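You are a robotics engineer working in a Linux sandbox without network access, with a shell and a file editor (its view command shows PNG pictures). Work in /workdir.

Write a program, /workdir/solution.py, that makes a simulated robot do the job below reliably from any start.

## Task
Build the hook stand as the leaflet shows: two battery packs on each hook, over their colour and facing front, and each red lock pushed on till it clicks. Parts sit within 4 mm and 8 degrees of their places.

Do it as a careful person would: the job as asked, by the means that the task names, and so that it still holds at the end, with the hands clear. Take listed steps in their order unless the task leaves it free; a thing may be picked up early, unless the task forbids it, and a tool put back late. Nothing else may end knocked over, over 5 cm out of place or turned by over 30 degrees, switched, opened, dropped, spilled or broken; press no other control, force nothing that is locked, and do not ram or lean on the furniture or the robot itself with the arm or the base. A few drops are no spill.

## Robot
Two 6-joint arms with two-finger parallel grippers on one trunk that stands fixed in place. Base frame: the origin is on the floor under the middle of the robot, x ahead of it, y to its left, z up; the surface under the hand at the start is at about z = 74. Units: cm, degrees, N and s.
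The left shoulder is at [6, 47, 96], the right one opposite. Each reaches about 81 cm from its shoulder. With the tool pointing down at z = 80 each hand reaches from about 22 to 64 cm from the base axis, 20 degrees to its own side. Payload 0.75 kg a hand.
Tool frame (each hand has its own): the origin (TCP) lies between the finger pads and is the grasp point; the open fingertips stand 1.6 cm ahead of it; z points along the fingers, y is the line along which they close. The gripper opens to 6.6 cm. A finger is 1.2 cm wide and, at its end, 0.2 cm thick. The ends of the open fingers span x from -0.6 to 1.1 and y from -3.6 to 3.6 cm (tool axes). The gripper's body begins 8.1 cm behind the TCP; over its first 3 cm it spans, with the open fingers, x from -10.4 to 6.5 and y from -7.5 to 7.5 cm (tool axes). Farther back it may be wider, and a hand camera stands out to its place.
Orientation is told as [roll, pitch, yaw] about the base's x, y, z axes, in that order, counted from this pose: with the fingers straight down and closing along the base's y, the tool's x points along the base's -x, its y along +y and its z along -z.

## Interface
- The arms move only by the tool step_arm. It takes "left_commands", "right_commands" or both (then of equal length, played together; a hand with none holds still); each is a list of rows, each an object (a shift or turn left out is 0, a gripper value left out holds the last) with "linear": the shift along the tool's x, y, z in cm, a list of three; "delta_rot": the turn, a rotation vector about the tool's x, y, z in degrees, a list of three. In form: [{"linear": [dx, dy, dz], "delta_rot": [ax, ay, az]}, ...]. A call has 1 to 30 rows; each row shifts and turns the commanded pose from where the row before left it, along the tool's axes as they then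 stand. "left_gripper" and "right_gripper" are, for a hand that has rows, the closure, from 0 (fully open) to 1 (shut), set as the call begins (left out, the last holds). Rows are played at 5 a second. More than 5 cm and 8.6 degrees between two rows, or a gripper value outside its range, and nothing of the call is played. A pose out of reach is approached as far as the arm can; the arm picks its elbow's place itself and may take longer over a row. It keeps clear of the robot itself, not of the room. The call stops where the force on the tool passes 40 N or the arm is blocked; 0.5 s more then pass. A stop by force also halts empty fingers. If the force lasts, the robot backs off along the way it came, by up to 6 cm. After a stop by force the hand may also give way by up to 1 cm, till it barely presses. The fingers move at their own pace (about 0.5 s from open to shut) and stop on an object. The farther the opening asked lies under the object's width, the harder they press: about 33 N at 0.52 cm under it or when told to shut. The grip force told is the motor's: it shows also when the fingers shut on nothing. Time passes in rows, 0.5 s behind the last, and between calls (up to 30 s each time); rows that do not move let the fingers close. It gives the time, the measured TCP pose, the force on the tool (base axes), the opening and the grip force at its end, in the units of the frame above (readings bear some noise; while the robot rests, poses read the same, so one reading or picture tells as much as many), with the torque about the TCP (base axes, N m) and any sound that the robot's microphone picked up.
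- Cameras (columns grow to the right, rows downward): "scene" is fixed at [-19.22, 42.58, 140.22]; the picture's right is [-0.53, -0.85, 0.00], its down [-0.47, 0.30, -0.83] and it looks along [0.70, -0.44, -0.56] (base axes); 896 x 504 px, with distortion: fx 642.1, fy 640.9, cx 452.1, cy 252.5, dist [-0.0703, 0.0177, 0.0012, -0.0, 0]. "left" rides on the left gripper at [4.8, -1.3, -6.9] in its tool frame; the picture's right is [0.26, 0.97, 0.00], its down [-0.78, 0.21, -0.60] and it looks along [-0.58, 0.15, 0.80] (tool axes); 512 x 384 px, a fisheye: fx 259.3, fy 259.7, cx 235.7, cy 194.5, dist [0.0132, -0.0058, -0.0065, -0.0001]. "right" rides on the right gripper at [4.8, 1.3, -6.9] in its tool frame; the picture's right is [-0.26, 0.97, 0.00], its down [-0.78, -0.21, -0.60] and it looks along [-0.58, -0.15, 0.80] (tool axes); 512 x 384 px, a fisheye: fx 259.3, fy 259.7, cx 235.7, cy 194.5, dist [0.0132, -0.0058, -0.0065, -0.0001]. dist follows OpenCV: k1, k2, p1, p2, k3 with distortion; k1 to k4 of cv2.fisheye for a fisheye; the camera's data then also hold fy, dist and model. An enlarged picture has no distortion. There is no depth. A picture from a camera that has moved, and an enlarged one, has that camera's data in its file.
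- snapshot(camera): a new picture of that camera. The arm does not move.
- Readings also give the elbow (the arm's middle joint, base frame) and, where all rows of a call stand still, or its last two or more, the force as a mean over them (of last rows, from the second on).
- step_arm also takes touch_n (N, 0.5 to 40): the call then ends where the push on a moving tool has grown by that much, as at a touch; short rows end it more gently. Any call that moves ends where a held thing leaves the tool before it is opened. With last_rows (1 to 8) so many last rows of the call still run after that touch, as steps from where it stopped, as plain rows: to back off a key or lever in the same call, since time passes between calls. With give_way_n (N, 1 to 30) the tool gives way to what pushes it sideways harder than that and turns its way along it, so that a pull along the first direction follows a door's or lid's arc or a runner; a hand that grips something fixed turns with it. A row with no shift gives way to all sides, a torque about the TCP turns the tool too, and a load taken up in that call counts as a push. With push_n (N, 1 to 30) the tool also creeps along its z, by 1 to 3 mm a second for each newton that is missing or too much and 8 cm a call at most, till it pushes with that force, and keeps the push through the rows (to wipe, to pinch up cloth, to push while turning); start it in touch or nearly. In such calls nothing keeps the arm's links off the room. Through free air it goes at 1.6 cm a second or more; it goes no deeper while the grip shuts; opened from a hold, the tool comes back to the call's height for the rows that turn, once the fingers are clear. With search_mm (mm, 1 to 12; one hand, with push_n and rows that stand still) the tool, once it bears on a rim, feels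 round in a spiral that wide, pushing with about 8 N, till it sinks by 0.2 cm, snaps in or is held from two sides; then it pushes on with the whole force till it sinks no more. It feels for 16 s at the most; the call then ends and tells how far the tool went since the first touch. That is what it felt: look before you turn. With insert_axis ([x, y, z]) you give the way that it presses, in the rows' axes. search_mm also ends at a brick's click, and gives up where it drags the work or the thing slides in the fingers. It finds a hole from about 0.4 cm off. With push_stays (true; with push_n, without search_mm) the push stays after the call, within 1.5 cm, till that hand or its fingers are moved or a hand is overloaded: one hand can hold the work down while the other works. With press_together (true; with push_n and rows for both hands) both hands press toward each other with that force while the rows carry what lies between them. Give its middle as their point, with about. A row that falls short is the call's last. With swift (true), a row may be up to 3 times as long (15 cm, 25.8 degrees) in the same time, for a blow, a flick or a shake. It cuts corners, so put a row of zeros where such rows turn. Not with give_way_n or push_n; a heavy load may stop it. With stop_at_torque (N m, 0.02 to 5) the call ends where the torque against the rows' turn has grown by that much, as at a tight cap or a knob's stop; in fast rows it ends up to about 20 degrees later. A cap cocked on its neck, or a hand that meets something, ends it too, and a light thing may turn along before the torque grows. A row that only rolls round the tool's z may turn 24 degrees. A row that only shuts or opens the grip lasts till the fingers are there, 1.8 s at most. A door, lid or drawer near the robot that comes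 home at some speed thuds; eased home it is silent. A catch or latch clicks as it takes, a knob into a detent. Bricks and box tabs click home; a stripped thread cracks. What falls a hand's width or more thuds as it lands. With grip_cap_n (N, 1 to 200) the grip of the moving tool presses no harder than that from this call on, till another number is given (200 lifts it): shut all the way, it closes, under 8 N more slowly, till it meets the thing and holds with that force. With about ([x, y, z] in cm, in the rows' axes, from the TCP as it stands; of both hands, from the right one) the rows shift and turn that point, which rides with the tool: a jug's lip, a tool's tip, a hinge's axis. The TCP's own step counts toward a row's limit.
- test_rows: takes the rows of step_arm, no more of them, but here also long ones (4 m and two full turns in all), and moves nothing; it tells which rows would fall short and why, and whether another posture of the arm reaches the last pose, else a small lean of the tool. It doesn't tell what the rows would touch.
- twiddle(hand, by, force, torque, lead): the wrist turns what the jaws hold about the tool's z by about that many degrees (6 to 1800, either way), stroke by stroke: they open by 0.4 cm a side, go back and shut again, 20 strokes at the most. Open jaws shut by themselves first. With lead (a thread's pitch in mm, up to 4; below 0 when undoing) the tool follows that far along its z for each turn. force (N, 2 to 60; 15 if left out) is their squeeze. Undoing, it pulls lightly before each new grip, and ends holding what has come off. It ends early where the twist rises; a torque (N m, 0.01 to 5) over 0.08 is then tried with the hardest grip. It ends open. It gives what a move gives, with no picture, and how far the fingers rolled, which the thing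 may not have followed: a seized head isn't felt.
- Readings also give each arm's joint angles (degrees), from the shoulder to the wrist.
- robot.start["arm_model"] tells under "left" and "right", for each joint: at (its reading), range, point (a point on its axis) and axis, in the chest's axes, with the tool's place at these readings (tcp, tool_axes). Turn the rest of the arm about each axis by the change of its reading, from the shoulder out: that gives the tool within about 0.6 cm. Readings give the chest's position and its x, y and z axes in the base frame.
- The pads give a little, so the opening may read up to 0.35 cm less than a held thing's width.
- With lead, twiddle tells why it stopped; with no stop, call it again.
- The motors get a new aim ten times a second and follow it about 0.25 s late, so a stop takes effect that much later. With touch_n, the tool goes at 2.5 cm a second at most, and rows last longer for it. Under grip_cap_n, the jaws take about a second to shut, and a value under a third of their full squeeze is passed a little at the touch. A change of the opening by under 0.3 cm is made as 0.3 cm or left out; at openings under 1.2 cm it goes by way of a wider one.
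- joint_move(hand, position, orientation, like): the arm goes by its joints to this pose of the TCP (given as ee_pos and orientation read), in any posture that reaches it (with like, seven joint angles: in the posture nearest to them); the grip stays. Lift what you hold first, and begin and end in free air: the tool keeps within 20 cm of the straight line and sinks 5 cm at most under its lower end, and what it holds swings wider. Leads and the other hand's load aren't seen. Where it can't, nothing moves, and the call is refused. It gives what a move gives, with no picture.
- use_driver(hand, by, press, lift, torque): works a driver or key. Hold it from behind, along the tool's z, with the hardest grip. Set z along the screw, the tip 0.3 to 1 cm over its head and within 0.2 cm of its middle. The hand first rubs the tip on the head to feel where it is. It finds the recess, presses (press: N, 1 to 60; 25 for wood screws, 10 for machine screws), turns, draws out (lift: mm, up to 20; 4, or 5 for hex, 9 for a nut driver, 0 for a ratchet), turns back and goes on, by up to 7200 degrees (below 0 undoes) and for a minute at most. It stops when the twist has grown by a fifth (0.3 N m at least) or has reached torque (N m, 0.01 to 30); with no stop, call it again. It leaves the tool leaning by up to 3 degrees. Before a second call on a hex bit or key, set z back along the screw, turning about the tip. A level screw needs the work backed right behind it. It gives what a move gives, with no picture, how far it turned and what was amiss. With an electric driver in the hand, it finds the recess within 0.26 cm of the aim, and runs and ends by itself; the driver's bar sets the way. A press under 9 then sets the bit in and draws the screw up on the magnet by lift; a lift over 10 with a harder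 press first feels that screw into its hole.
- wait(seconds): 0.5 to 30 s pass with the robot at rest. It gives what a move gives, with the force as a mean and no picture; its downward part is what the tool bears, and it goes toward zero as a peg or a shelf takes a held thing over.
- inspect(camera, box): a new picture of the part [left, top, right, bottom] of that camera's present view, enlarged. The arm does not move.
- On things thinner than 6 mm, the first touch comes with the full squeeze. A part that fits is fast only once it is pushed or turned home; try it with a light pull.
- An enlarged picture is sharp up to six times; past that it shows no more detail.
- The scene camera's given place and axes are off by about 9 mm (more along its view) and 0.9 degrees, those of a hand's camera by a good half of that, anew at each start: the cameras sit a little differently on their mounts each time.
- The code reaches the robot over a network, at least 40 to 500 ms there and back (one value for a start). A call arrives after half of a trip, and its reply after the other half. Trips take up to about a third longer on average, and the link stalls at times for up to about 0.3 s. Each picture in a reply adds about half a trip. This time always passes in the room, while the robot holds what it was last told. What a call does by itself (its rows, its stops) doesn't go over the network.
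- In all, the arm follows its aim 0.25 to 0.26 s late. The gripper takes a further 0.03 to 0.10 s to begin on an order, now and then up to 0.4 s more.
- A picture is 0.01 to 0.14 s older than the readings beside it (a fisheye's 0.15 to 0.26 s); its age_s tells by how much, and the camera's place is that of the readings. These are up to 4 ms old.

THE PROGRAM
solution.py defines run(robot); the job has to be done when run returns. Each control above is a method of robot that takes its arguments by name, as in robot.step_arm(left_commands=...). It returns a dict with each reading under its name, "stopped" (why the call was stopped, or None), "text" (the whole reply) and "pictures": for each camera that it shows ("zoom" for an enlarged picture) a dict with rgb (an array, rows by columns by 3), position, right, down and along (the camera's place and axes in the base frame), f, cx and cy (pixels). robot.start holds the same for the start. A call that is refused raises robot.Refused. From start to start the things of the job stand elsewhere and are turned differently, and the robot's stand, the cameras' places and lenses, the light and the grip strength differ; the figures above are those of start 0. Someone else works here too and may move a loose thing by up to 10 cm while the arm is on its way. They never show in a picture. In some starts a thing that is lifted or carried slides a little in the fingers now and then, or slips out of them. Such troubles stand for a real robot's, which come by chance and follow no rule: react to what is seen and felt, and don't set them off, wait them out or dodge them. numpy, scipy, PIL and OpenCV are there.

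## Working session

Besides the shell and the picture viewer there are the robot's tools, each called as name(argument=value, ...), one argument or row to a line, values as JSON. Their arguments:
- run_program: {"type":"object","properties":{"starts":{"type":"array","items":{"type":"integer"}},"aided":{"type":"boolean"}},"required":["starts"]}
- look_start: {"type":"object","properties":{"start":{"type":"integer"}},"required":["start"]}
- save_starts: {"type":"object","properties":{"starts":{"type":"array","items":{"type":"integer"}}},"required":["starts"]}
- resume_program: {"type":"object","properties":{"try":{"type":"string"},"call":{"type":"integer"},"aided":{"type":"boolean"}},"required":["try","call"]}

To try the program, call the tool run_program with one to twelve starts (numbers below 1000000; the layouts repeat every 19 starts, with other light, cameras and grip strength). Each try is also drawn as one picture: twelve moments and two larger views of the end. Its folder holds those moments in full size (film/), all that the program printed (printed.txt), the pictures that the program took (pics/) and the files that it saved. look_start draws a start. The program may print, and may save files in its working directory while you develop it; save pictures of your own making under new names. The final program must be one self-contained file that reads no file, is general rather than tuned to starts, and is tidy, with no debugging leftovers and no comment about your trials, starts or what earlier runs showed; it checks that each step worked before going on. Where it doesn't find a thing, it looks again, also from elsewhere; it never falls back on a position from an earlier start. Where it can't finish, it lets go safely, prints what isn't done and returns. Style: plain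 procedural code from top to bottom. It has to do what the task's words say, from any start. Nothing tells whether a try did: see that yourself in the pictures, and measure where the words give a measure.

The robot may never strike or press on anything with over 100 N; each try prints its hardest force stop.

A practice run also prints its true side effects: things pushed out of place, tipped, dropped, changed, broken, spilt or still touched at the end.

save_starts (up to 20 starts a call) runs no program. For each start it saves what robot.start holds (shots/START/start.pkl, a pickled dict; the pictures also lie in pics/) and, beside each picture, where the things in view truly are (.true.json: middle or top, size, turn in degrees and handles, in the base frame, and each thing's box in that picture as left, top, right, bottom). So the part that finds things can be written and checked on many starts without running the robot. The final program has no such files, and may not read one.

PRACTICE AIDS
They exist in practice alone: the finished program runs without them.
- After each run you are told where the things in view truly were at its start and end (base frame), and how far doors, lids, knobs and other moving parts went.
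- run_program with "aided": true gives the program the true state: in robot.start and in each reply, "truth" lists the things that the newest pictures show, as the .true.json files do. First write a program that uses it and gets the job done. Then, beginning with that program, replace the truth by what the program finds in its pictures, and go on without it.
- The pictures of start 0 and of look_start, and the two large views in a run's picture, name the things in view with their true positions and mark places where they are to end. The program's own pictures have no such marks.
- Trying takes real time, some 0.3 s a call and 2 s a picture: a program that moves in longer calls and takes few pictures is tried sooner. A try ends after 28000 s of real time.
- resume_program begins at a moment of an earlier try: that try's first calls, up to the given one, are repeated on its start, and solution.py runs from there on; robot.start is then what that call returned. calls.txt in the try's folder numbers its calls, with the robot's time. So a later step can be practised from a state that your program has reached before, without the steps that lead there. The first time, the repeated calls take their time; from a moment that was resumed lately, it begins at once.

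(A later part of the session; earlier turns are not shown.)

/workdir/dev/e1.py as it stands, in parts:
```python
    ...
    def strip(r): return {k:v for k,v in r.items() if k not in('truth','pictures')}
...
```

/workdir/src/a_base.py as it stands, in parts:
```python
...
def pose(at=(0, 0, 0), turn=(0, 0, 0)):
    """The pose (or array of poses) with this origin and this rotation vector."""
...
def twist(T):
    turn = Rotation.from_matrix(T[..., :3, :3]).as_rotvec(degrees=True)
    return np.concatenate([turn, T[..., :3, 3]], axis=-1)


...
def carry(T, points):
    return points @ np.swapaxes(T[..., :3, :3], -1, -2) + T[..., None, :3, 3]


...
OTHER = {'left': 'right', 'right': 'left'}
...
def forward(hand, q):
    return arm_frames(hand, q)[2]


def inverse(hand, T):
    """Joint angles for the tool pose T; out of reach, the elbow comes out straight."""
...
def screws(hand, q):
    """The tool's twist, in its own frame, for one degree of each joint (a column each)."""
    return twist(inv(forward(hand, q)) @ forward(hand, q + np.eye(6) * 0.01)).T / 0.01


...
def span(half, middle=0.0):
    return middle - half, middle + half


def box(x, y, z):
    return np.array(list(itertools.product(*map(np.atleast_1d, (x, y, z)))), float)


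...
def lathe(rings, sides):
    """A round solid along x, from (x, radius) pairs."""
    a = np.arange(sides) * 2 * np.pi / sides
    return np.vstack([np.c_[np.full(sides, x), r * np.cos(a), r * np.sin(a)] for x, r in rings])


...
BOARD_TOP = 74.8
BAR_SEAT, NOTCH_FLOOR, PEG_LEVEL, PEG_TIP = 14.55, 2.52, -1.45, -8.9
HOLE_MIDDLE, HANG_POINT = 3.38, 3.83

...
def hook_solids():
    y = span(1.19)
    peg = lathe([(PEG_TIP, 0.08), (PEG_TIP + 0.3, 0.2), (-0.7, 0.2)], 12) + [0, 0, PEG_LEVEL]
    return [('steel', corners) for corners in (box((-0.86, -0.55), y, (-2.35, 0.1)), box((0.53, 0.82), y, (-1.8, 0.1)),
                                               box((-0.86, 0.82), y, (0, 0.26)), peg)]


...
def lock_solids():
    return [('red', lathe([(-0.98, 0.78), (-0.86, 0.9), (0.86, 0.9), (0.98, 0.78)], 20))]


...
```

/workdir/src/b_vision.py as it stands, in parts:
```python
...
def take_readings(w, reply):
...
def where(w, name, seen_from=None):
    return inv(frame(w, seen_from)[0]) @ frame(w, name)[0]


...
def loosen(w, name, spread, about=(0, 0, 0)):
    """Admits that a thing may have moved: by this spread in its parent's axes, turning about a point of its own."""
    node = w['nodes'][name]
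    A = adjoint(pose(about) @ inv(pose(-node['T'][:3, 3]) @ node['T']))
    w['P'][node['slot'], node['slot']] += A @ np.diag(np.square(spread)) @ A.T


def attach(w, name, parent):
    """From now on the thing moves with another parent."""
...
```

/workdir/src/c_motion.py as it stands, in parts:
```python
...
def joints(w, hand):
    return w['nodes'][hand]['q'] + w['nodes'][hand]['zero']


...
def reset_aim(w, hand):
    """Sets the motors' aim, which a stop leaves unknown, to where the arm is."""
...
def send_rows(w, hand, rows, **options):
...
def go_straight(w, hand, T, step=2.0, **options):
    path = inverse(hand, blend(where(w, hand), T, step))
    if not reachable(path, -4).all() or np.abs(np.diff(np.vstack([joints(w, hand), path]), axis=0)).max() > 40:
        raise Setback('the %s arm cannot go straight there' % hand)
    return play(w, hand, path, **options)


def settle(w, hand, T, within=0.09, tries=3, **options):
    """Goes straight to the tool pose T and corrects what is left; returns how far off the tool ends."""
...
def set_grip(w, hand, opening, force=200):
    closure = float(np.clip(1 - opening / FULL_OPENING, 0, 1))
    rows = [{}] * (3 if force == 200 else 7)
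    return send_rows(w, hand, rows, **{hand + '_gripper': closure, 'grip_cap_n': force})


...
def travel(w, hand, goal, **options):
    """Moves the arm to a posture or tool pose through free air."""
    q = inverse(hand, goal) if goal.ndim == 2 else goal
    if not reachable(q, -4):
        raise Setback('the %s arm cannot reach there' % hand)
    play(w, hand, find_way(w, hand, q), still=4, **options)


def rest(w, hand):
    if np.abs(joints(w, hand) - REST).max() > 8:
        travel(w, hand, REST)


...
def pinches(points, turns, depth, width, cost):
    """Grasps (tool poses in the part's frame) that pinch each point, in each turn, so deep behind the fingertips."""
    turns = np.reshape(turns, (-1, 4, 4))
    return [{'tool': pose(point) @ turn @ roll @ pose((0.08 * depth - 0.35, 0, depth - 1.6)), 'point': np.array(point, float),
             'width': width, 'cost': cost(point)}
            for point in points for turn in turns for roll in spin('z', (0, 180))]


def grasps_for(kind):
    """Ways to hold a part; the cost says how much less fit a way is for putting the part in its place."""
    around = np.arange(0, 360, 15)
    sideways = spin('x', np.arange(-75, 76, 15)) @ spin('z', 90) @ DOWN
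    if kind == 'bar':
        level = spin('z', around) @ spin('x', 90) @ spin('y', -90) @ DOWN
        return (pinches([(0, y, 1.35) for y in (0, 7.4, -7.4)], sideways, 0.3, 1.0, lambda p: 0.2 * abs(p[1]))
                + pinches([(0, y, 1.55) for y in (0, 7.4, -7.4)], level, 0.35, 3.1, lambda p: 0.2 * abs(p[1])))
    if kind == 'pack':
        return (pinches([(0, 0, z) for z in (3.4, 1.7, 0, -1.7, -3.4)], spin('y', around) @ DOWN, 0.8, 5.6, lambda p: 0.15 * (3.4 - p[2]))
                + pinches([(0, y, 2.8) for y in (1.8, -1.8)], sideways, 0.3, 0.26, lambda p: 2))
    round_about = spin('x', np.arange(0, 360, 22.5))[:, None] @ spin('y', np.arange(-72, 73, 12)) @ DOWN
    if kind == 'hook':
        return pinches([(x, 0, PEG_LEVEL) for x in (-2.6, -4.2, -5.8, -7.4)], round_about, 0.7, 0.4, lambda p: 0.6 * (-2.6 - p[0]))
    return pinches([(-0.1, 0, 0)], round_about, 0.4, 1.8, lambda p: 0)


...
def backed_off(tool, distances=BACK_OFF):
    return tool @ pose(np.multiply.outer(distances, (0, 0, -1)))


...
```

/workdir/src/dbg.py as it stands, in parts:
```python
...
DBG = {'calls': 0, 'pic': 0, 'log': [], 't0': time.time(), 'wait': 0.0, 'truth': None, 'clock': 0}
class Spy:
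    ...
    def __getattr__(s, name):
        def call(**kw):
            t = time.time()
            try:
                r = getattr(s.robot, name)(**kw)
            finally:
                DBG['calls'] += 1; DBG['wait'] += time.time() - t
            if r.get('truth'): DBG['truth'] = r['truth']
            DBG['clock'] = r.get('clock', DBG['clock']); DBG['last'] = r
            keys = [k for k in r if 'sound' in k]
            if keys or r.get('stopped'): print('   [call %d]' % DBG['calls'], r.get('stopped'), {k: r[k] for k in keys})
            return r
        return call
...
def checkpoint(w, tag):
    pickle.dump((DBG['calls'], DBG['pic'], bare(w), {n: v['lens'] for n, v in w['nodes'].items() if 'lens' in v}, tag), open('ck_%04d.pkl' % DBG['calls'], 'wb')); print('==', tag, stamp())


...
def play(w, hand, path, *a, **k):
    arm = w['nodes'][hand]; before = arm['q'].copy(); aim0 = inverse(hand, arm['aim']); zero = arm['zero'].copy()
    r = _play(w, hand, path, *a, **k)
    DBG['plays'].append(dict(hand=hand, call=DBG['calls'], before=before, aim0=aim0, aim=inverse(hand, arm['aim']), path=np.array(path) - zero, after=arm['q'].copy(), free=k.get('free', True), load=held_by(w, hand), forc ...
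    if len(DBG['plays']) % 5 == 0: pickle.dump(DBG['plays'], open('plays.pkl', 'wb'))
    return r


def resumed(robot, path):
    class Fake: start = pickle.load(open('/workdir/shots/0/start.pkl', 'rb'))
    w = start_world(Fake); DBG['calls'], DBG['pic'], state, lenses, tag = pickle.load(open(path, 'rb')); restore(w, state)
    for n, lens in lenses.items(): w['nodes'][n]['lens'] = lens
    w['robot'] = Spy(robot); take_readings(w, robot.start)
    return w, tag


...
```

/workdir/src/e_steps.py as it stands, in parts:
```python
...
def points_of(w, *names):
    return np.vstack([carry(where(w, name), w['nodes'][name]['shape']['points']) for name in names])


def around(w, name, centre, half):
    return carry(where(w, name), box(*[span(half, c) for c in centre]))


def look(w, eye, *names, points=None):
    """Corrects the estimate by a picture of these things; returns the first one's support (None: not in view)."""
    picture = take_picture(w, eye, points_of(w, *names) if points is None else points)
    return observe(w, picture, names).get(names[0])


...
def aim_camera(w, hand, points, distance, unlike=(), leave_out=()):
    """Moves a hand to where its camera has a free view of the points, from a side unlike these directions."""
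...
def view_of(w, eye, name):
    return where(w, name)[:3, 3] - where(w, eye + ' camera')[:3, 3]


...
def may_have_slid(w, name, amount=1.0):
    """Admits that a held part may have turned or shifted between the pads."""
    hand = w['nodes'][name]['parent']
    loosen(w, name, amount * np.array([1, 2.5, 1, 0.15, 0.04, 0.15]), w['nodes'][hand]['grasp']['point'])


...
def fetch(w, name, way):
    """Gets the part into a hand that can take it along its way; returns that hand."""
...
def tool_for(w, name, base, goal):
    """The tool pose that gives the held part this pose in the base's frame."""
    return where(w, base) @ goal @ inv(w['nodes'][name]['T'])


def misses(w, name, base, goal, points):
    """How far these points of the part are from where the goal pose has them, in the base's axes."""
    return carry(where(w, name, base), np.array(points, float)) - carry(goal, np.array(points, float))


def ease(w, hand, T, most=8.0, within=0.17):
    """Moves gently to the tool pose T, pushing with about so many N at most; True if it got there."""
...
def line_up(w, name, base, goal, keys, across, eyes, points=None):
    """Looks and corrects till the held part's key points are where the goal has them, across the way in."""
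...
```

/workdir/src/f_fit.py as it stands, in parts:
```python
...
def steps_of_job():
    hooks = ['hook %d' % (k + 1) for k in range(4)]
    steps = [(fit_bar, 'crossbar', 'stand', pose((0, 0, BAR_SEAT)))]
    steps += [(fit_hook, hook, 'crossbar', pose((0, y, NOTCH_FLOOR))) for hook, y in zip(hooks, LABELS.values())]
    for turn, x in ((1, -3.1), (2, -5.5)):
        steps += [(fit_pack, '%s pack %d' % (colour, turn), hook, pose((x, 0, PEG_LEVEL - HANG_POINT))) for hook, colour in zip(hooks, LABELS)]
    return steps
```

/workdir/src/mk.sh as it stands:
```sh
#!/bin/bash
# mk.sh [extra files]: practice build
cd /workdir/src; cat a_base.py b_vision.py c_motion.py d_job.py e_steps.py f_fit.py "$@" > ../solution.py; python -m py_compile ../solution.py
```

```bash
cd /workdir/src; python - <<'E'
import re
s=open('a_base.py').read()
s=s.replace("BAR_SEAT, NOTCH_FLOOR, PEG_LEVEL, PEG_TIP = 14.55, 2.52, -1.45, -8.9\n","BAR_SEAT, NOTCH_FLOOR, PEG_TIP = 14.55, 2.52, -9.0\nPEG = pose((0, 0, -1.595), (0, 1.15, 0))      # a hook's peg runs along the -x of this frame\n")
s=s.replace("""    y = span(1.19)
    peg = lathe([(PEG_TIP, 0.08), (PEG_TIP + 0.3, 0.2), (-0.7, 0.2)], 12) + [0, 0, PEG_LEVEL]
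    return [('steel', corners) for corners in (box((-0.86, -0.55), y, (-2.35, 0.1)), box((0.53, 0.82), y, (-1.8, 0.1)),
                                               box((-0.86, 0.82), y, (0, 0.26)), peg)]""","""    y = span(1.2)
    peg = carry(PEG, lathe([(PEG_TIP, 0.11), (PEG_TIP + 0.25, 0.203), (-0.7, 0.203)], 12))
    return [('steel', corners) for corners in (box((-0.88, -0.55), y, (-2.29, 0.1)), box((0.53, 0.81), y, (-1.9, 0.1)),
                                               box((-0.88, 0.81), y, (0, 0.28)), peg)]""")
s=s.replace("lathe([(-0.98, 0.78), (-0.86, 0.9), (0.86, 0.9), (0.98, 0.78)], 20)","lathe([(-1, 0.72), (-0.82, 0.9), (0.9, 0.9), (1, 0.8)], 20)")
open('a_base.py','w').write(s)
s=open('c_motion.py').read()
s=s.replace("pinches([(x, 0, PEG_LEVEL) for x in (-2.6, -4.2, -5.8, -7.4)], round_about,","pinches(carry(PEG, box((-2.6, -4.2, -5.8, -7.4), 0, 0)), round_about,")
open('c_motion.py','w').write(s)
s=open('f_fit.py').read()
s=s.replace("pose((x, 0, PEG_LEVEL - HANG_POINT))","PEG @ pose((x, 0, -HANG_POINT))")
open('f_fit.py','w').write(s)
E
cat > x_e.py <<'E'


def run(robot):
    w, tag = resumed(robot, '/workdir/runs/016_start0/ck_0562.pkl')
    for k in range(4): loosen(w, 'hook %d' % (k + 1), (1, 1.5, 1, .1, .1, .1))
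    rest(w, 'left'); rest(w, 'right'); look(w, 'scene', 'crossbar', 'stand')
    name, base = 'lock 1', 'hook 3'
    goal = PEG @ pose((PEG_TIP, 0, 0))
    way = pose([(-2.5, 0, 0), (-1.4, 0, 0), (-0.7, 0, 0), (0.2, 0, 0)]) @ goal
    hand = fetch(w, name, where(w, base) @ way)
    travel(w, hand, tool_for(w, name, base, pose((-1, 0, 0)) @ way[0]))
    may_have_slid(w, name)
    points = around(w, base, (-8, 0, -1.5), 4)
    eyes = (hand, 'scene')
    aim_camera(w, OTHER[hand], around(w, base, (-10, 0, -1.5), 1.2), 10, [view_of(w, eye, name) for eye in eyes], [name, base]); eyes += (OTHER[hand],)
    for eye in eyes: look(w, eye, name, base, points=points)
    settle(w, hand, tool_for(w, name, base, way[0]), within=0.3)
    ends = [(1, 0, 0), (-1, 0, 0)]
    line_up(w, name, base, way[1], ends[:1], [1, 2], eyes, points)
    print('lined', misses(w, name, base, way[1], ends).ravel()); checkpoint(w, 'lined')
    T = tool_for(w, name, base, way[1]); X = where(w, base)[:3, 0]; S0 = where(w, 'stand')
    drift = w['nodes'][hand]['drift'].copy()
    for d in np.arange(0.3, 5, 0.3):
        r = go_straight(w, hand, pose(d * X) @ T, step=0.5, pace=0.6, free=False) if False else None
        arm = w['nodes'][hand]
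        r = send_rows(w, hand, [{'linear': (arm['aim'][:3, :3].T @ X * 0.15).tolist()}] * 2 + [{}] * 3); arm['aim'] = pose(0.3 * X) @ arm['aim']
        may_have_slid(w, name, 0.5); loosen(w, 'stand', (.1, .3, .3, .15, .1, .05)); loosen(w, base, (.3, .5, .5, .03, .03, .03))
        for eye in ('scene', OTHER[hand]): look(w, eye, name, base, points=points if eye != 'scene' else points_of(w, 'stand'))
        print('%.1f' % d, 'tool', (where(w, hand) - T)[:3, 3], 'F', r[hand + '_mean force'], 'miss', misses(w, name, base, goal, ends).ravel(), 'stand', twist(inv(S0) @ where(w, 'stand')), [l for l in r['text'].split('\n') if 'sound' in l or 'click' in l])
        if 'click' in r['text'] or norm(where(w, 'stand')[:3, 3] - S0[:3, 3]) > 1.2 or norm(twist(inv(S0) @ where(w, 'stand'))[:3]) > 4: break
    print(r['text']); print(list(r))
    set_grip(w, hand, 3.5); attach(w, name, base); go_straight(w, hand, backed_off(where(w, hand)), step=1.0)
    loosen(w, name, (2, 2, 2, .3, .1, .1)); loosen(w, 'stand', (.1, .3, .3, .15, .1, .05))
    for eye in eyes: look(w, eye, name, base, points=points)
    print('final', misses(w, name, base, goal, ends).ravel(), 'stand', twist(inv(S0) @ where(w, 'stand')))
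E
./mk.sh dbg.py x_e.py
```

```text
(no output)
```

resume_program(
  try="016_start0",
  call=562,
)

```text
start 0: the program ran to its end; ended at 984 s after 76 calls; force stops 0; side effects: none; picture: runs/017_start0/film.png
truly, at the start (base frame, cm): notched crossbar middle [35.8, -5.0, 76.3], turned -90.0 degrees; display hook middle [55.3, -27.2, 79.5], turned -90.0 degrees; battery pack middle [59.3, 34.5, 79.5], turned -90.0 degrees; battery pack middle [48.3, 17.3, 79.5], turned -90.0 degrees; display hook middle [55.3, -33.0, 79.5], turned -90.0 degrees; battery pack middle [59.3, 25.9, 79.5], turned -90.0 degrees; battery pack middle [37.3, 34.5, 79.5], turned -90.0 degrees; display hook middle [55.3, -38.8, 79.5], turned -90.0 degrees; battery pack middle [48.3, 25.9, 79.5], turned -90.0 degrees; battery pack middle [37.3, 17.3, 79.5], turned -90.0 degrees; display hook middle [55.3, -44.6, 79.5], turned -90.0 degrees; battery pack middle [59.3, 17.3, 79.5], turned -90.0 degrees; battery pack middle [48.3, 34.5, 79.5], turned -90.0 degrees; stop lock middle [42.3, -27.2, 75.7], turned -90.0 degrees; stop lock middle [42.3, -33.0, 75.7], turned -90.0 degrees; stop lock middle [42.3, -38.8, 75.7], turned -90.0 degrees
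truly, at the end (base frame, cm): notched crossbar middle [56.4, -4.1, 90.9], turned -90.0 degrees; display hook middle [52.3, 6.9, 90.9], turned -90.0 degrees; battery pack middle [51.1, 6.9, 86.4], turned -90.0 degrees; battery pack middle [53.4, 6.9, 86.4], turned -90.0 degrees; display hook middle [52.3, -0.3, 90.9], turned -90.0 degrees; battery pack middle [38.5, -1.6, 75.6], turned -89.0 degrees; battery pack middle [53.4, -0.3, 86.4], turned -90.0 degrees; display hook middle [52.4, -7.7, 90.9], turned -90.0 degrees; battery pack middle [50.6, -7.7, 86.4], turned -91.0 degrees; battery pack middle [53.4, -7.7, 86.4], turned -90.0 degrees; display hook middle [52.4, -15.2, 90.9], turned -90.0 degrees; battery pack middle [50.6, -15.3, 86.4], turned -90.0 degrees; battery pack middle [53.6, -15.2, 86.4], turned -90.0 degrees; stop lock middle [47.6, -7.7, 90.2], turned -90.0 degrees; stop lock middle [42.4, -32.9, 75.7], turned -90.0 degrees; stop lock middle [42.4, -38.7, 75.7], turned -90.0 degrees
ss [ 0.15 -0.07 -0.09  0.15 -0.17 -0.05] stand [ 0.06  0.03  0.08 -0.12  0.29  0.04] []
2.7 tool [ 1.5   0.55 -0.03] F [-15.53, -11.58, 3.3] miss [ 0.17  0.   -0.08  0.17 -0.12 -0.03] stand [ 0.03  0.06  0.05 -0.11  0.3   0.04] []
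3.0 tool [ 1.53  0.59 -0.02] F [-15.67, -10.86, 3.91] miss [ 0.17 -0.05 -0.06  0.18 -0.19 -0.01] stand [ 0.02  0.07  0.02 -0.09  0.31  0.04] []
3.3 tool [1.56 0.71 0.07] F [-19.04, -13.03, 4.58] miss [ 0.19 -0.01 -0.01  0.2  -0.18  0.04] stand [ 0.01  0.05 -0.01 -0.05  0.31  0.03] []
3.6 tool [1.66 0.7  0.12] F [-21.53, -15.2, 6.19] miss [ 0.27 -0.09  0.01  0.28 -0.28  0.06] stand [ 0.02  0.05 -0.01 -0.03  0.33  0.01] []
3.9 tool [2.09 0.82 0.13] F [-20.76, -14.6, 5.8] miss [ 0.25 -0.14 -0.01  0.26 -0.3   0.03] stand [-0.02  0.15  0.22  0.33  0.51  0.  ] []
4.2 tool [2.38 0.96 0.16] F [-20.18, -13.6, 4.96] miss [ 0.25 -0.16 -0.03  0.26 -0.32  0.01] stand [-0.02  0.1   0.02  0.64  0.68  0.02] []
4.5 tool [2.76 1.03 0.14] F [-17.7, -11.17, 3.39] miss [ 0.23 -0.16 -0.03  0.24 -0.29  0.  ] stand [-0.02  0.09  0.3   1.03  0.8   0.02] []
clock: 978.4
left_ee_pos: [44.79, -0.63, 96.46]
left_orientation: [12.7, -73.7, -104.9]
left_contact_force: [0.4, 1.3, 0.5]
left_mean force: [-0.5, 0.77, 0.22]
left_moment: [0.04, -0.01, 0.01]
left_gripper_width: 1.97
left_gripper_force: 0.1
left_joint angles: [35.9, 36.1, 0.0, 83.5, 92.1, 52.8, -119.1]
left_elbow: [24.2, 33.82, 116.7]
right_ee_pos: [47.39, -7.47, 91.36]
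right_orientation: [3.9, 11.7, -178.1]
right_contact_force: [-17.9, -10.9, 4.5]
right_mean force: [-17.7, -11.17, 3.39]
right_moment: [-0.01, -0.02, -0.21]
right_gripper_width: 1.67
right_gripper_force: 33.2
right_joint angles: [47.5, 44.8, 0.0, 49.5, -11.3, 80.5, -132.7]
right_elbow: [23.11, -28.31, 113.09]
right joints allow a turn about the tool's z of: [300.0, -40.0]
chest position: [-0.05, -0.02, 95.98]
chest axes: [[1.0, 0.0, 0.0004], [0.0, 1.0, 0.0002], [-0.0004, -0.0002, 1.0]]
['stopped', 'text', 'clock', 'left_ee_pos', 'left_orientation', 'left_contact_force', 'left_mean force', 'left_moment', 'left_gripper_width', 'left_gripper_force', 'left_joint angles', 'left_elbow', 'right_ee_pos', 'right_orientation', 'right_contact_force', 'right_mean force', 'right_moment', 'right_gripper_width', 'right_gripper_force', 'right_joint angles', 'right_elbow', "right joints allow a turn about the tool's z of", 'chest position', 'chest axes', 'pictures']
final [ 2.12 -1.1  -0.02  2.12 -1.14 -0.03] stand [ 0.09 -0.03  0.53  1.09  0.74  0.03]
```

```bash
cd /workdir; head -24 runs/017_start0/printed.txt | cut -c1-260; tail -80 runs/017_start0/calls.txt | tr '\n' ';'; cut -c1-300 runs/017_start0/fits.txt | head -20
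```

```text
plan lock 1 1.2 r pt[-0.1,0,0] z[0.2,0,-1] y[0,1,0] width 6.60 [c565 p252 232s cpu228]
plan lock 1 0.1 r pt[-0.1,0,0] z[0.2,0,-1] y[0,1,0] width 1.67 [c575 p256 242s cpu228]
lined [ 0.1  -0.03 -0.05  0.1  -0.03 -0.06]
== lined [c588 p265 259s cpu230]
0.3 tool [ 0.24  0.11 -0.15] F [-3.88, -3.98, -0.99] miss [-1.05 -0.03 -0.15 -1.05 -0.03 -0.16] stand [ 0.02 -0.09  0.08 -0.1   0.17  0.03] []
0.6 tool [ 0.53  0.03 -0.1 ] F [-3.79, -3.92, -0.66] miss [-0.73 -0.19 -0.15 -0.73 -0.19 -0.16] stand [ 0.07 -0.02  0.12 -0.14  0.22  0.05] []
0.9 tool [ 0.73  0.08 -0.12] F [-5.06, -4.54, 0.12] miss [-0.51 -0.18 -0.17 -0.51 -0.2  -0.18] stand [ 0.11 -0.01  0.17 -0.16  0.24  0.04] []
1.2 tool [ 1.11  0.03 -0.06] F [-4.37, -3.96, 0.05] miss [-0.12 -0.24 -0.13 -0.12 -0.26 -0.14] stand [ 0.11  0.04  0.12 -0.15  0.24  0.04] []
1.5 tool [ 1.4   0.08 -0.04] F [-5.47, -4.68, -0.08] miss [ 0.17 -0.22 -0.13  0.17 -0.26 -0.14] stand [ 0.09  0.07  0.1  -0.14  0.24  0.04] []
1.8 tool [ 1.39  0.21 -0.07] F [-7.52, -6.29, 0.41] miss [ 0.17 -0.15 -0.1   0.18 -0.2  -0.1 ] stand [ 0.08 -0.02  0.14 -0.14  0.26  0.04] []
2.1 tool [ 1.45  0.35 -0.08] F [-10.83, -7.34, 1.61] miss [ 0.15 -0.1  -0.07  0.16 -0.18 -0.04] stand [ 0.07  0.    0.09 -0.12  0.27  0.04] []
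2.4 tool [ 1.44  0.41 -0.09] F [-12.5, -9.11, 2.12] miss [ 0.15 -0.07 -0.09  0.15 -0.17 -0.05] stand [ 0.06  0.03  0.08 -0.12  0.29  0.04] []
2.7 tool [ 1.5   0.55 -0.03] F [-15.53, -11.58, 3.3] miss [ 0.17  0.   -0.08  0.17 -0.12 -0.03] stand [ 0.03  0.06  0.05 -0.11  0.3   0.04] []
3.0 tool [ 1.53  0.59 -0.02] F [-15.67, -10.86, 3.91] miss [ 0.17 -0.05 -0.06  0.18 -0.19 -0.01] stand [ 0.02  0.07  0.02 -0.09  0.31  0.04] []
3.3 tool [1.56 0.71 0.07] F [-19.04, -13.03, 4.58] miss [ 0.19 -0.01 -0.01  0.2  -0.18  0.04] stand [ 0.01  0.05 -0.01 -0.05  0.31  0.03] []
3.6 tool [1.66 0.7  0.12] F [-21.53, -15.2, 6.19] miss [ 0.27 -0.09  0.01  0.28 -0.28  0.06] stand [ 0.02  0.05 -0.01 -0.03  0.33  0.01] []
3.9 tool [2.09 0.82 0.13] F [-20.76, -14.6, 5.8] miss [ 0.25 -0.14 -0.01  0.26 -0.3   0.03] stand [-0.02  0.15  0.22  0.33  0.51  0.  ] []
4.2 tool [2.38 0.96 0.16] F [-20.18, -13.6, 4.96] miss [ 0.25 -0.16 -0.03  0.26 -0.32  0.01] stand [-0.02  0.1   0.02  0.64  0.68  0.02] []
4.5 tool [2.76 1.03 0.14] F [-17.7, -11.17, 3.39] miss [ 0.23 -0.16 -0.03  0.24 -0.29  0.  ] stand [-0.02  0.09  0.3   1.03  0.8   0.02] []
clock: 978.4
left_ee_pos: [44.79, -0.63, 96.46]
left_orientation: [12.7, -73.7, -104.9]
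left_contact_force: [0.4, 1.3, 0.5]
left_mean force: [-0.5, 0.77, 0.22]
559 898.1 s step_arm;560 900.3 s step_arm;561 900.4 s inspect;562 900.8 s inspect;563 908.2 s step_arm;564 909.7 s step_arm;565 909.8 s inspect;566 911.6 s step_arm;567 918.3 s step_arm;568 918.4 s inspect;569 920.4 s step_arm;570 920.5 s inspect;571 922.4 s step_arm;572 922.5 s inspect;573 924.1 s step_arm;574 926.3 s step_arm;575 926.4 s inspect;576 930.1 s step_arm;577 935.8 s step_arm;578 935.9 s inspect;579 936.3 s inspect;580 936.7 s inspect;581 938.4 s step_arm;582 938.5 s inspect;583 938.9 s inspect;584 939.3 s inspect;585 941.3 s step_arm;586 941.4 s inspect;587 941.8 s inspect;588 942.2 s inspect;589 944.1 s step_arm;590 944.2 s inspect;591 944.6 s inspect;592 946.6 s step_arm;593 946.7 s inspect;594 947.0 s inspect;595 949.0 s step_arm;596 949.1 s inspect;597 949.5 s inspect;598 951.4 s step_arm;599 951.5 s inspect;600 951.9 s inspect;601 953.8 s step_arm;602 953.9 s inspect;603 954.3 s inspect;604 956.2 s step_arm;605 956.4 s inspect;606 956.7 s inspect;607 958.7 s step_arm;608 958.8 s inspect;609 959.2 s inspect;610 961.1 s step_arm;611 961.2 s inspect;612 961.8 s inspect;613 963.8 s step_arm;614 963.9 s inspect;615 964.3 s inspect;616 966.2 s step_arm;617 966.3 s inspect;618 966.7 s inspect;619 968.6 s step_arm;620 968.8 s inspect;621 969.1 s inspect;622 971.2 s step_arm;623 971.3 s inspect;624 971.6 s inspect;625 973.6 s step_arm;626 973.7 s inspect;627 974.0 s inspect;628 976.0 s step_arm;629 976.1 s inspect;630 976.5 s inspect;631 978.4 s step_arm;632 978.5 s inspect;633 978.9 s inspect;634 980.6 s step_arm;635 982.9 s step_arm;636 983.0 s inspect;637 983.4 s inspect;638 983.8 s inspect;p252 scene: kit 121 0.65 (0.0,0.02); stand 159 0.91 (0.2,0.13); hook1 17 0.85 (0.3,0.05); lock1 9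 0.98 (0.0,0.01); hook2 18 0.73 (1.0,0.09); lock2 9 0.98 (0.1,0.00); hook3 18 0.79 (0.4,0.02); lock3 9 0.98 (0.3,0.07); hook4 17 0.79 (0.6,0.02); lock4 8 0.99 (0.0,0.04); purple1 13 0.96 (0.3,0.05); oran
p253 right: stand+ 79 0.92 (0.1,0.10); lock1 79 0.93 (0.6,0.03)
p254 right: stand+ 98 0.92 (0.1,0.04); lock1 98 0.93 (0.4,0.03)
p255 right: lock1 114 0.84 (0.7,0.02)
p256 right: lock1 90 0.85 (3.5,0.14)
p257 right: kit 10 0.95 (0.1,0.05); stand 108 0.93 (0.3,0.21); hook2 25 0.76 (0.3,0.08); hook4 31 0.87 (0.7,0.07); purple1 17 1.00 (0.3,0.11); orange1 18 0.95 (0.4,0.03); green1 10 0.80 (0.6,0.09); purple2 50 0.42 (1.1,0.12); green2 24 0.47 (0.0,0.02); orange2 31 0.66 (1.1,0.08); lock1 13 0.98 (0.5,
p258 scene: kit 14 0.98 (0.0,0.01); stand 26 0.27 (0.1,0.02); hook2 14 0.94 (0.6,0.04); purple1 28 0.97 (0.2,0.07); orange1 15 0.99 (0.3,0.05); purple2 29 0.42 (0.2,0.03); green2 9 0.64 (0.7,0.06); orange2 40 0.64 (0.4,0.06); teal2 12 0.98 (0.1,0.03); lock1 15 0.91 (0.8,0.06); hook3 33 0.76 (0.9,0.0
p259 left: kit 21 0.89 (0.2,0.12); crossbar 30 0.92 (0.1,0.07); hook2 42 0.65 (0.2,0.03); lock2 10 0.96 (0.1,0.13); lock3 8 0.98 (0.2,0.11); hook4 31 0.83 (0.1,0.04); lock4 8 0.97 (0.1,0.06); purple1 24 0.95 (0.2,0.04); orange1 16 0.99 (0.1,0.03); green1 12 0.97 (0.3,0.03); purple2 38 0.56 (0.6,0.03
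p260 right: kit 14 0.97 (0.0,0.02); stand 86 0.94 (0.1,0.06); hook2 26 0.78 (0.1,0.00); hook4 29 0.84 (0.3,0.05); purple1 33 0.94 (0.1,0.02); orange1 18 0.98 (0.2,0.02); green1 10 0.99 (0.2,0.04); purple2 40 0.47 (0.2,0.03); green2 33 0.46 (1.0,0.08); orange2 26 0.58 (0.1,0.05); lock1 13 0.86 (0.5,0
p261 scene: kit 11 0.98 (0.0,0.01); stand 26 0.53 (0.1,0.08); hook2 15 0.94 (0.3,0.02); purple1 20 0.97 (0.2,0.02); orange1 15 0.98 (0.2,0.04); purple2 32 0.39 (0.3,0.05); green2 9 0.69 (0.3,0.03); orange2 40 0.61 (0.4,0.03); teal2 13 0.98 (0.2,0.02); lock1 15 0.90 (0.4,0.05); hook3 19 0.73 (0.2,0.0
p262 left: kit 21 0.85 (0.0,0.00); crossbar 37 0.92 (0.0,0.02); hook2 42 0.65 (0.2,0.03); lock2 9 0.97 (0.3,0.03); lock3 8 0.98 (0.2,0.02); hook4 35 0.84 (0.1,0.01); lock4 8 0.97 (0.1,0.02); purple1 24 0.95 (0.2,0.01); orange1 17 0.99 (0.1,0.02); green1 12 0.97 (0.2,0.02); purple2 37 0.51 (0.4,0.02)
p263 right: kit 18 0.97 (0.0,0.02); stand 81 0.92 (0.1,0.04); crossbar 10 0.99 (0.0,0.00); hook2 34 0.74 (0.1,0.01); hook4 38 0.87 (0.3,0.03); purple1 50 0.96 (0.2,0.01); orange1 23 0.98 (0.2,0.02); green1 13 0.99 (0.1,0.04); purple2 36 0.20 (0.2,0.02); green2 28 0.39 (0.1,0.00); orange2 29 0.42 (0.
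p264 scene: kit 29 0.99 (0.0,0.01); stand 28 0.80 (0.2,0.10); hook2 15 0.94 (0.2,0.02); purple1 18 0.98 (0.2,0.02); orange1 15 0.98 (0.2,0.03); purple2 33 0.42 (0.3,0.04); green2 10 0.79 (0.3,0.03); orange2 41 0.62 (0.3,0.03); teal2 13 0.99 (0.1,0.01); lock1 12 0.97 (0.2,0.02); hook3 12 0.58 (0.1,0.
p265 left: kit 20 0.84 (0.0,0.00); crossbar 34 0.91 (0.0,0.01); hook2 43 0.64 (0.1,0.02); lock2 9 0.97 (0.1,0.01); lock3 8 0.98 (0.2,0.02); hook4 32 0.82 (0.0,0.02); lock4 8 0.98 (0.2,0.02); purple1 24 0.94 (0.1,0.02); orange1 17 0.99 (0.1,0.03); green1 12 0.98 (0.1,0.01); purple2 38 0.57 (0.3,0.01)
p266 scene: kit 103 0.60 (0.0,0.01); stand 85 0.98 (0.2,0.19); lock2 9 0.98 (0.1,0.01); lock3 9 0.98 (0.1,0.02); lock4 8 0.98 (0.1,0.01); teal1 10 0.91 (0.3,0.08); purple2 11 0.49 (0.1,0.02); orange2 19 0.54 (0.2,0.06); teal2 18 0.92 (0.2,0.04)
p267 left: kit 20 0.87 (0.1,0.01); crossbar 30 0.92 (0.1,0.03); hook2 44 0.71 (0.3,0.10); lock2 9 0.98 (0.2,0.01); lock3 8 0.98 (0.2,0.01); hook4 28 0.85 (0.2,0.03); lock4 8 0.99 (0.2,0.01); purple1 26 0.97 (0.4,0.03); orange1 17 0.99 (0.1,0.03); green1 13 0.97 (0.2,0.03); purple2 38 0.58 (0.1,0.03)
p268 scene: kit 102 0.60 (0.0,0.01); stand 138 0.94 (0.2,0.07); lock2 9 0.98 (0.1,0.00); lock3 9 0.98 (0.0,0.01); lock4 8 0.98 (0.0,0.01); teal1 10 0.92 (0.2,0.07); purple2 12 0.59 (0.2,0.03); orange2 19 0.56 (0.2,0.05); teal2 18 0.95 (0.1,0.02)
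p269 left: kit 19 0.87 (0.0,0.01); crossbar 33 0.91 (0.1,0.03); hook2 45 0.73 (0.5,0.06); lock2 9 0.98 (0.1,0.01); lock3 8 0.99 (0.2,0.01); hook4 26 0.82 (0.1,0.02); lock4 8 0.99 (0.1,0.00); purple1 27 0.95 (0.4,0.03); orange1 17 0.99 (0.1,0.02); green1 11 0.96 (0.2,0.03); purple2 38 0.59 (0.2,0.04)
p270 scene: kit 103 0.60 (0.0,0.01); stand 139 0.93 (0.2,0.05); lock2 9 0.98 (0.0,0.00); lock3 9 0.98 (0.1,0.01); lock4 8 0.98 (0.1,0.01); teal1 10 0.93 (0.2,0.06); purple2 12 0.51 (0.1,0.02); orange2 19 0.57 (0.1,0.04); teal2 18 0.91 (0.1,0.02)
p271 left: kit 20 0.85 (0.0,0.01); crossbar 33 0.92 (0.1,0.05); hook2 44 0.74 (0.4,0.04); lock2 9 0.99 (0.2,0.01); lock3 8 0.99 (0.2,0.01); hook4 26 0.83 (0.1,0.02); lock4 8 0.98 (0.1,0.00); purple1 25 0.98 (0.0,0.06); orange1 17 0.99 (0.1,0.01); green1 12 0.97 (0.2,0.03); purple2 37 0.59 (0.3,0.05)
```

View /workdir/runs/017_start0/film.png

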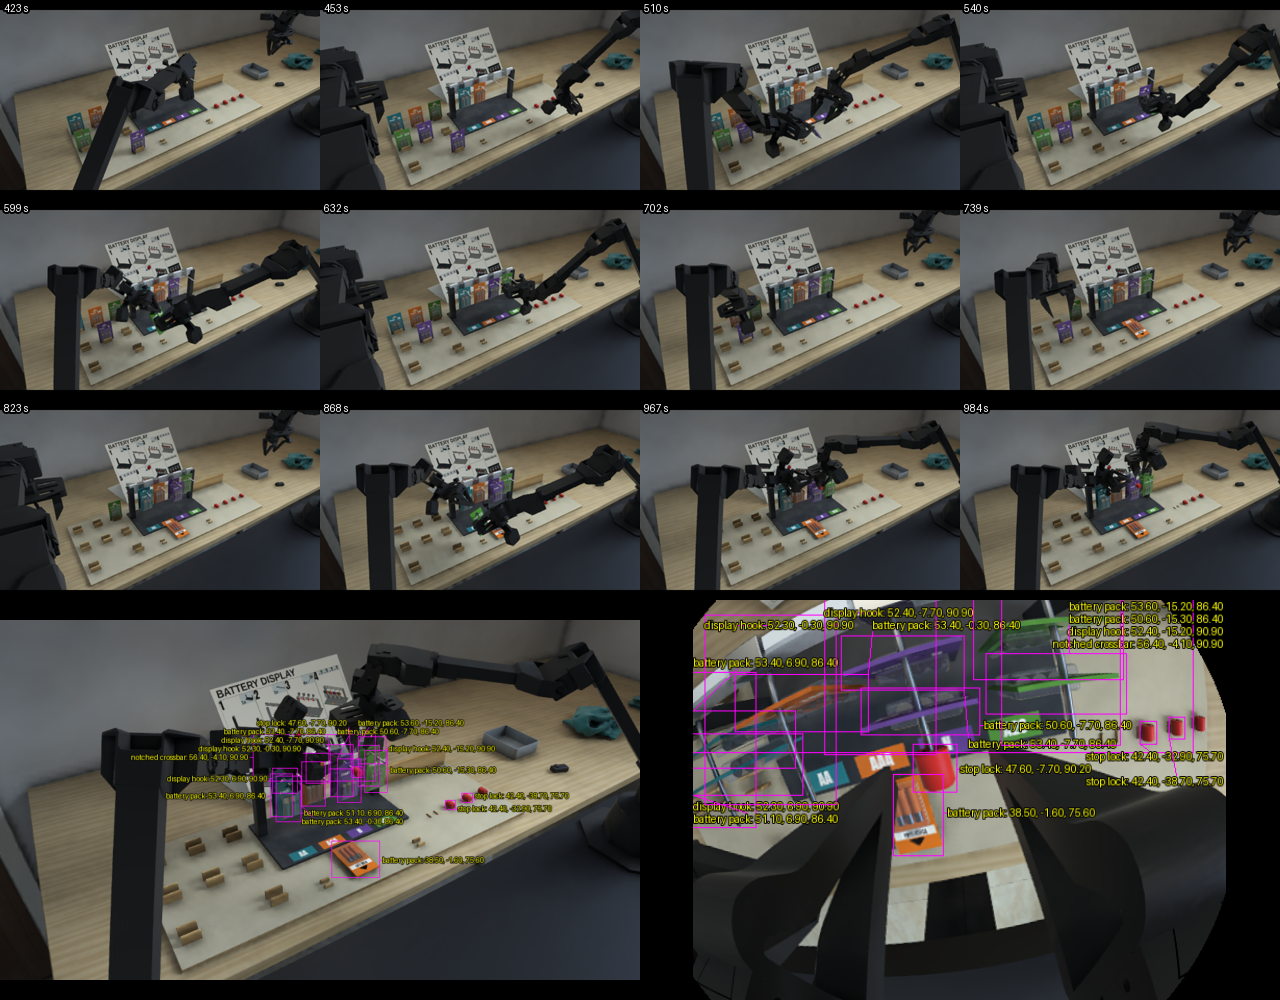

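```bash
cd /workdir/src; python - <<'E'
s=open('dbg.py').read()
s=s.replace("""            keys = [k for k in r if 'sound' in k]
            if keys or r.get('stopped'): print('   [call %d]' % DBG['calls'], r.get('stopped'), {k: r[k] for k in keys})
""","""            odd = [l for l in r.get('text', '').split('\\n') if l.strip() and not l.startswith(('clock', 'left_', 'right_', 'chest', 'right joints', 'left joints'))]
            if odd and name != 'inspect' or r.get('stopped'): print('   [call %d %s]' % (DBG['calls'], name), r.get('stopped'), odd, [k for k in r if not k.startswith(('clock', 'left', 'right', 'chest', 'text', 'stopped', 'pictures'))])
""")
open('dbg.py','w').write(s)
E
cat > x_e.py <<'E'


GIVE = np.array([0.65, 0.16, 0.15, 0.64, 0.28, 0.6])
def press(w, hand, q, force, **o):
    torque = 0.573 * (forward(hand, q)[:3, :3].T @ force) @ screws(hand, q)[3:]
    return play(w, hand, [q], free=False, extra=GIVE * torque, pace=1.0, **o)


def run(robot):
    w, tag = resumed(robot, '/workdir/runs/016_start0/ck_0562.pkl')
    for k in range(4): loosen(w, 'hook %d' % (k + 1), (1, 1.5, 1, .1, .1, .1))
    w['nodes']['orange pack 2']['lost'] = True
    for n in ('purple pack 2', 'green pack 2'): loosen(w, n, (1, 1, 2, .4, .1, .1))
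    rest(w, 'left'); rest(w, 'right'); look(w, 'scene', 'crossbar', 'stand')
    log = []
    for name, base, mode in (('lock 1', 'hook 3', 'own'), ('lock 2', 'hook 4', 'builtin')):
        goal = PEG @ pose((PEG_TIP, 0, 0))
        way = pose([(-2.5, 0, 0), (-1.4, 0, 0), (-0.7, 0, 0), (0.25, 0, 0)]) @ goal
        hand = fetch(w, name, where(w, base) @ way)
        travel(w, hand, tool_for(w, name, base, pose((-1, 0, 0)) @ way[0]))
        may_have_slid(w, name)
        points = around(w, base, (-8, 0, -1.5), 4)
        eyes = (hand, 'scene')
        for eye in eyes: look(w, eye, name, base, points=points)
        settle(w, hand, tool_for(w, name, base, way[0]), within=0.3)
        ends = [(1, 0, 0), (-1, 0, 0)]
        line_up(w, name, base, way[1], ends[:1], [1, 2], eyes, points)
        print('lined', misses(w, name, base, way[1], ends).ravel())
        for k in (2, 3): print(ease(w, hand, tool_for(w, name, base, way[k])), misses(w, name, base, goal, ends).ravel(), DBG['last'][hand + '_mean force'])
        T = where(w, hand); X = where(w, base)[:3, 0]; S0 = where(w, 'stand'); q = joints(w, hand); arm = w['nodes'][hand]
        for d in (4, 8, 11, 14, 17, 20, 23, 26, 29):
            if mode == 'own': r = press(w, hand, q, d * X)
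            else:
                try: r = robot.step_arm(right_commands=[{}] * 15, push_n=d, insert_axis=(T[:3, :3].T @ X).tolist(), give_way_n=2)
                except robot.Refused as e:
                    print(e); r = robot.step_arm(right_commands=[{}] * 15, push_n=d, insert_axis=(T[:3, :3].T @ X).tolist(), search_mm=1)
                DBG['calls'] += 1; take_readings(w, r); print([l for l in r['text'].split('\n') if not l.startswith(('clock', 'left', 'right', 'chest'))])
            log.append((mode, d, inverse(hand, arm['aim']), arm['q'].copy(), r))
            may_have_slid(w, name, 0.5); loosen(w, 'stand', (.1, .3, .3, .15, .1, .05)); loosen(w, base, (.3, .5, .5, .03, .03, .03))
            for eye in ('scene', hand): look(w, eye, name, base, points=points if eye != 'scene' else points_of(w, 'stand'))
            print('%.1f' % d, 'tool', twist(inv(T) @ where(w, hand))[:3], (where(w, hand) - T)[:3, 3], 'F', r.get(hand + '_mean force'), 'miss', misses(w, name, base, goal, ends).ravel(), 'stand', twist(inv(S0) @ where(w, 'stand')))
            if 'click' in r['text'] or norm(where(w, 'stand')[:3, 3] - S0[:3, 3]) > .6 or norm(twist(inv(S0) @ where(w, 'stand'))[:3]) > 3: break
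        pickle.dump(log, open('log.pkl', 'wb'))
        if mode == 'own': press(w, hand, joints(w, hand), 0 * X)
        else: reset_aim(w, hand)
        attach(w, name, base); set_grip(w, hand, 3.5); go_straight(w, hand, backed_off(where(w, hand)), step=1.0)
        loosen(w, name, (2, 2, 2, .3, .1, .1)); loosen(w, 'stand', (.1, .3, .3, .15, .1, .05))
        for eye in eyes: look(w, eye, name, base, points=points)
        print('final', misses(w, name, base, goal, ends).ravel(), 'stand', twist(inv(S0) @ where(w, 'stand')))
E
./mk.sh dbg.py x_e.py
```

```text
(no output)
```

resume_program(
  try="016_start0",
  call=562,
)

```text
start 0: the program ran to its end; ended at 1028 s after 103 calls; force stops 0; side effects: none; picture: runs/018_start0/film.png
truly, at the start (base frame, cm): notched crossbar middle [35.8, -5.0, 76.3], turned -90.0 degrees; display hook middle [55.3, -27.2, 79.5], turned -90.0 degrees; battery pack middle [59.3, 34.5, 79.5], turned -90.0 degrees; battery pack middle [48.3, 17.3, 79.5], turned -90.0 degrees; display hook middle [55.3, -33.0, 79.5], turned -90.0 degrees; battery pack middle [59.3, 25.9, 79.5], turned -90.0 degrees; battery pack middle [37.3, 34.5, 79.5], turned -90.0 degrees; display hook middle [55.3, -38.8, 79.5], turned -90.0 degrees; battery pack middle [48.3, 25.9, 79.5], turned -90.0 degrees; battery pack middle [37.3, 17.3, 79.5], turned -90.0 degrees; display hook middle [55.3, -44.6, 79.5], turned -90.0 degrees; battery pack middle [59.3, 17.3, 79.5], turned -90.0 degrees; battery pack middle [48.3, 34.5, 79.5], turned -90.0 degrees; stop lock middle [42.3, -27.2, 75.7], turned -90.0 degrees; stop lock middle [42.3, -33.0, 75.7], turned -90.0 degrees; stop lock middle [42.3, -38.8, 75.7], turned -90.0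 degrees
truly, at the end (base frame, cm): notched crossbar middle [59.1, -4.9, 90.9], turned -79.0 degrees; display hook middle [53.0, 5.1, 90.9], turned -79.0 degrees; battery pack middle [51.8, 4.9, 86.4], turned -79.0 degrees; battery pack middle [54.1, 5.3, 86.4], turned -79.0 degrees; display hook middle [54.4, -1.9, 90.9], turned -79.0 degrees; battery pack middle [38.5, -1.6, 75.6], turned -89.0 degrees; battery pack middle [55.4, -1.7, 86.4], turned -79.0 degrees; display hook middle [55.9, -9.4, 90.9], turned -79.0 degrees; battery pack middle [53.5, -9.9, 86.4], turned -79.0 degrees; battery pack middle [56.9, -9.2, 86.4], turned -79.0 degrees; display hook middle [57.3, -16.4, 90.9], turned -79.0 degrees; battery pack middle [55.5, -16.8, 86.4], turned -78.0 degrees; battery pack middle [58.5, -16.2, 86.4], turned -79.0 degrees; stop lock middle [51.2, -10.4, 90.2], turned -79.0 degrees; stop lock middle [52.6, -17.4, 90.2], turned -79.0 degrees; stop lock middle [42.4, -38.8, 75.7], turned -90.0 degrees
-0.09 -0.2   0.14] [ 0.   -0.09  0.06] F [-5.23, 2.4, -0.17] miss [-0.04 -0.04 -0.11 -0.04 -0.03 -0.11] stand [ 0.08  0.13  0.02 -0.02  0.11 -0.02]
14.0 tool [-0.08 -0.21  0.15] [ 0.01 -0.11  0.08] F [-8.66, 0.66, -0.35] miss [-0.04 -0.04 -0.13 -0.04 -0.03 -0.13] stand [ 0.11  0.16  0.05 -0.04  0.14 -0.02]
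17.0 tool [-0.07 -0.21  0.17] [ 0.03 -0.19 -0.29] F [-8.79, 3.84, 2.61] miss [-0.06 -0.1  -0.34 -0.06 -0.08 -0.32] stand [ 0.12  0.13 -0.02 -0.01  0.12 -0.04]
20.0 tool [-0.06 -0.21  0.17] [ 0.06 -0.23 -0.25] F [-15.65, -1.21, 0.2] miss [-0.06 -0.09 -0.31 -0.05 -0.07 -0.29] stand [ 0.14  0.14  0.02  0.01  0.14 -0.04]
   [call 609 step_arm] None ['heard: snap'] ['heard']
23.0 tool [ 0.02 -0.12  0.27] [ 0.16 -0.24 -0.15] F [-16.46, 0.24, -0.13] miss [ 0.03 -0.05 -0.25  0.03 -0.03 -0.24] stand [ 0.14  0.21  0.    0.02  0.12 -0.05]
26.0 tool [0.08 0.46 1.06] [ 1.31 -1.02  0.24] F [-14.07, 0.73, -0.87] miss [ 0.44 -0.22  0.18  0.44 -0.12  0.17] stand [ 0.13  0.64  1.2   0.53 -0.23 -0.06]
29.0 tool [-0.06  0.54  1.16] [ 1.33 -1.05  0.15] F [-10.44, 7.14, 2.42] miss [ 0.02 -0.06 -0.08  0.02  0.08 -0.13] stand [ 0.17  0.29  2.84  0.93 -0.16 -0.04]
final [ 0.06 -0.06 -0.07  0.07 -0.01 -0.04] stand [ 0.25  0.1   2.96  0.95 -0.17 -0.02]
plan lock 2 1.4 r pt[-0.1,0,0] z[0.2,0,-1] y[0,1,0] width 3.49 [c622 p282 82s cpu8]
plan lock 2 0.2 r pt[-0.1,0,0] z[0.2,0,-1] y[0,1,0] width 1.67 [c632 p286 90s cpu9]
lined [ 0.12  0.09 -0.02  0.12  0.08 -0.  ]
True [-0.72  0.04  0.05 -0.72  0.04  0.05] [2.79, 2.8, -0.56]
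False [ 0.04  0.14 -0.03  0.04  0.14 -0.01] [-7.3, -4.22, -0.22]
[]
4.0 tool [-0.09 -0.04 -0.1 ] [-0.01  0.03 -0.  ] F [-7.83, -4.0, -0.12] miss [-0.01  0.05 -0.06 -0.01  0.02 -0.05] stand [-0.04  0.01  0.02  0.03  0.02  0.  ]
[]
8.0 tool [-0.23 -0.52 -0.35] [ 0.03  0.16 -0.07] F [-11.3, -5.7, 0.81] miss [-0.02  0.04 -0.16 -0.01 -0.01 -0.13] stand [-0.04  0.04  0.02  0.04  0.04 -0.01]
[]
11.0 tool [-0.4  -1.08 -0.99] [ 0.09  0.26 -0.05] F [-14.29, -6.7, 1.87] miss [-0.    0.03 -0.18  0.   -0.05 -0.14] stand [-0.04  0.09  0.06  0.06  0.06 -0.01]
['heard: snap']
14.0 tool [-0.31 -1.22 -1.24] [ 1.86 -0.02  0.16] F [-15.18, -7.1, 1.5] miss [ 1.01 -0.05 -0.09  1.01 -0.12 -0.07] stand [-0.09  0.7   0.81  0.5  -0.11  0.  ]
[]
17.0 tool [ 0.14 -1.37 -2.97] [ 4.65 -0.42  0.3 ] F [-16.26, -8.09, 0.94] miss [ 3.61 -0.38 -0.    3.61 -0.52  0.01] stand [-0.04  0.86  0.86  0.59 -0.22  0.02]
final [ 3.86 -0.52 -0.08  3.88 -0.74 -0.02] stand [ 0.01  0.71  0.77  0.32 -0.34  0.05]
```

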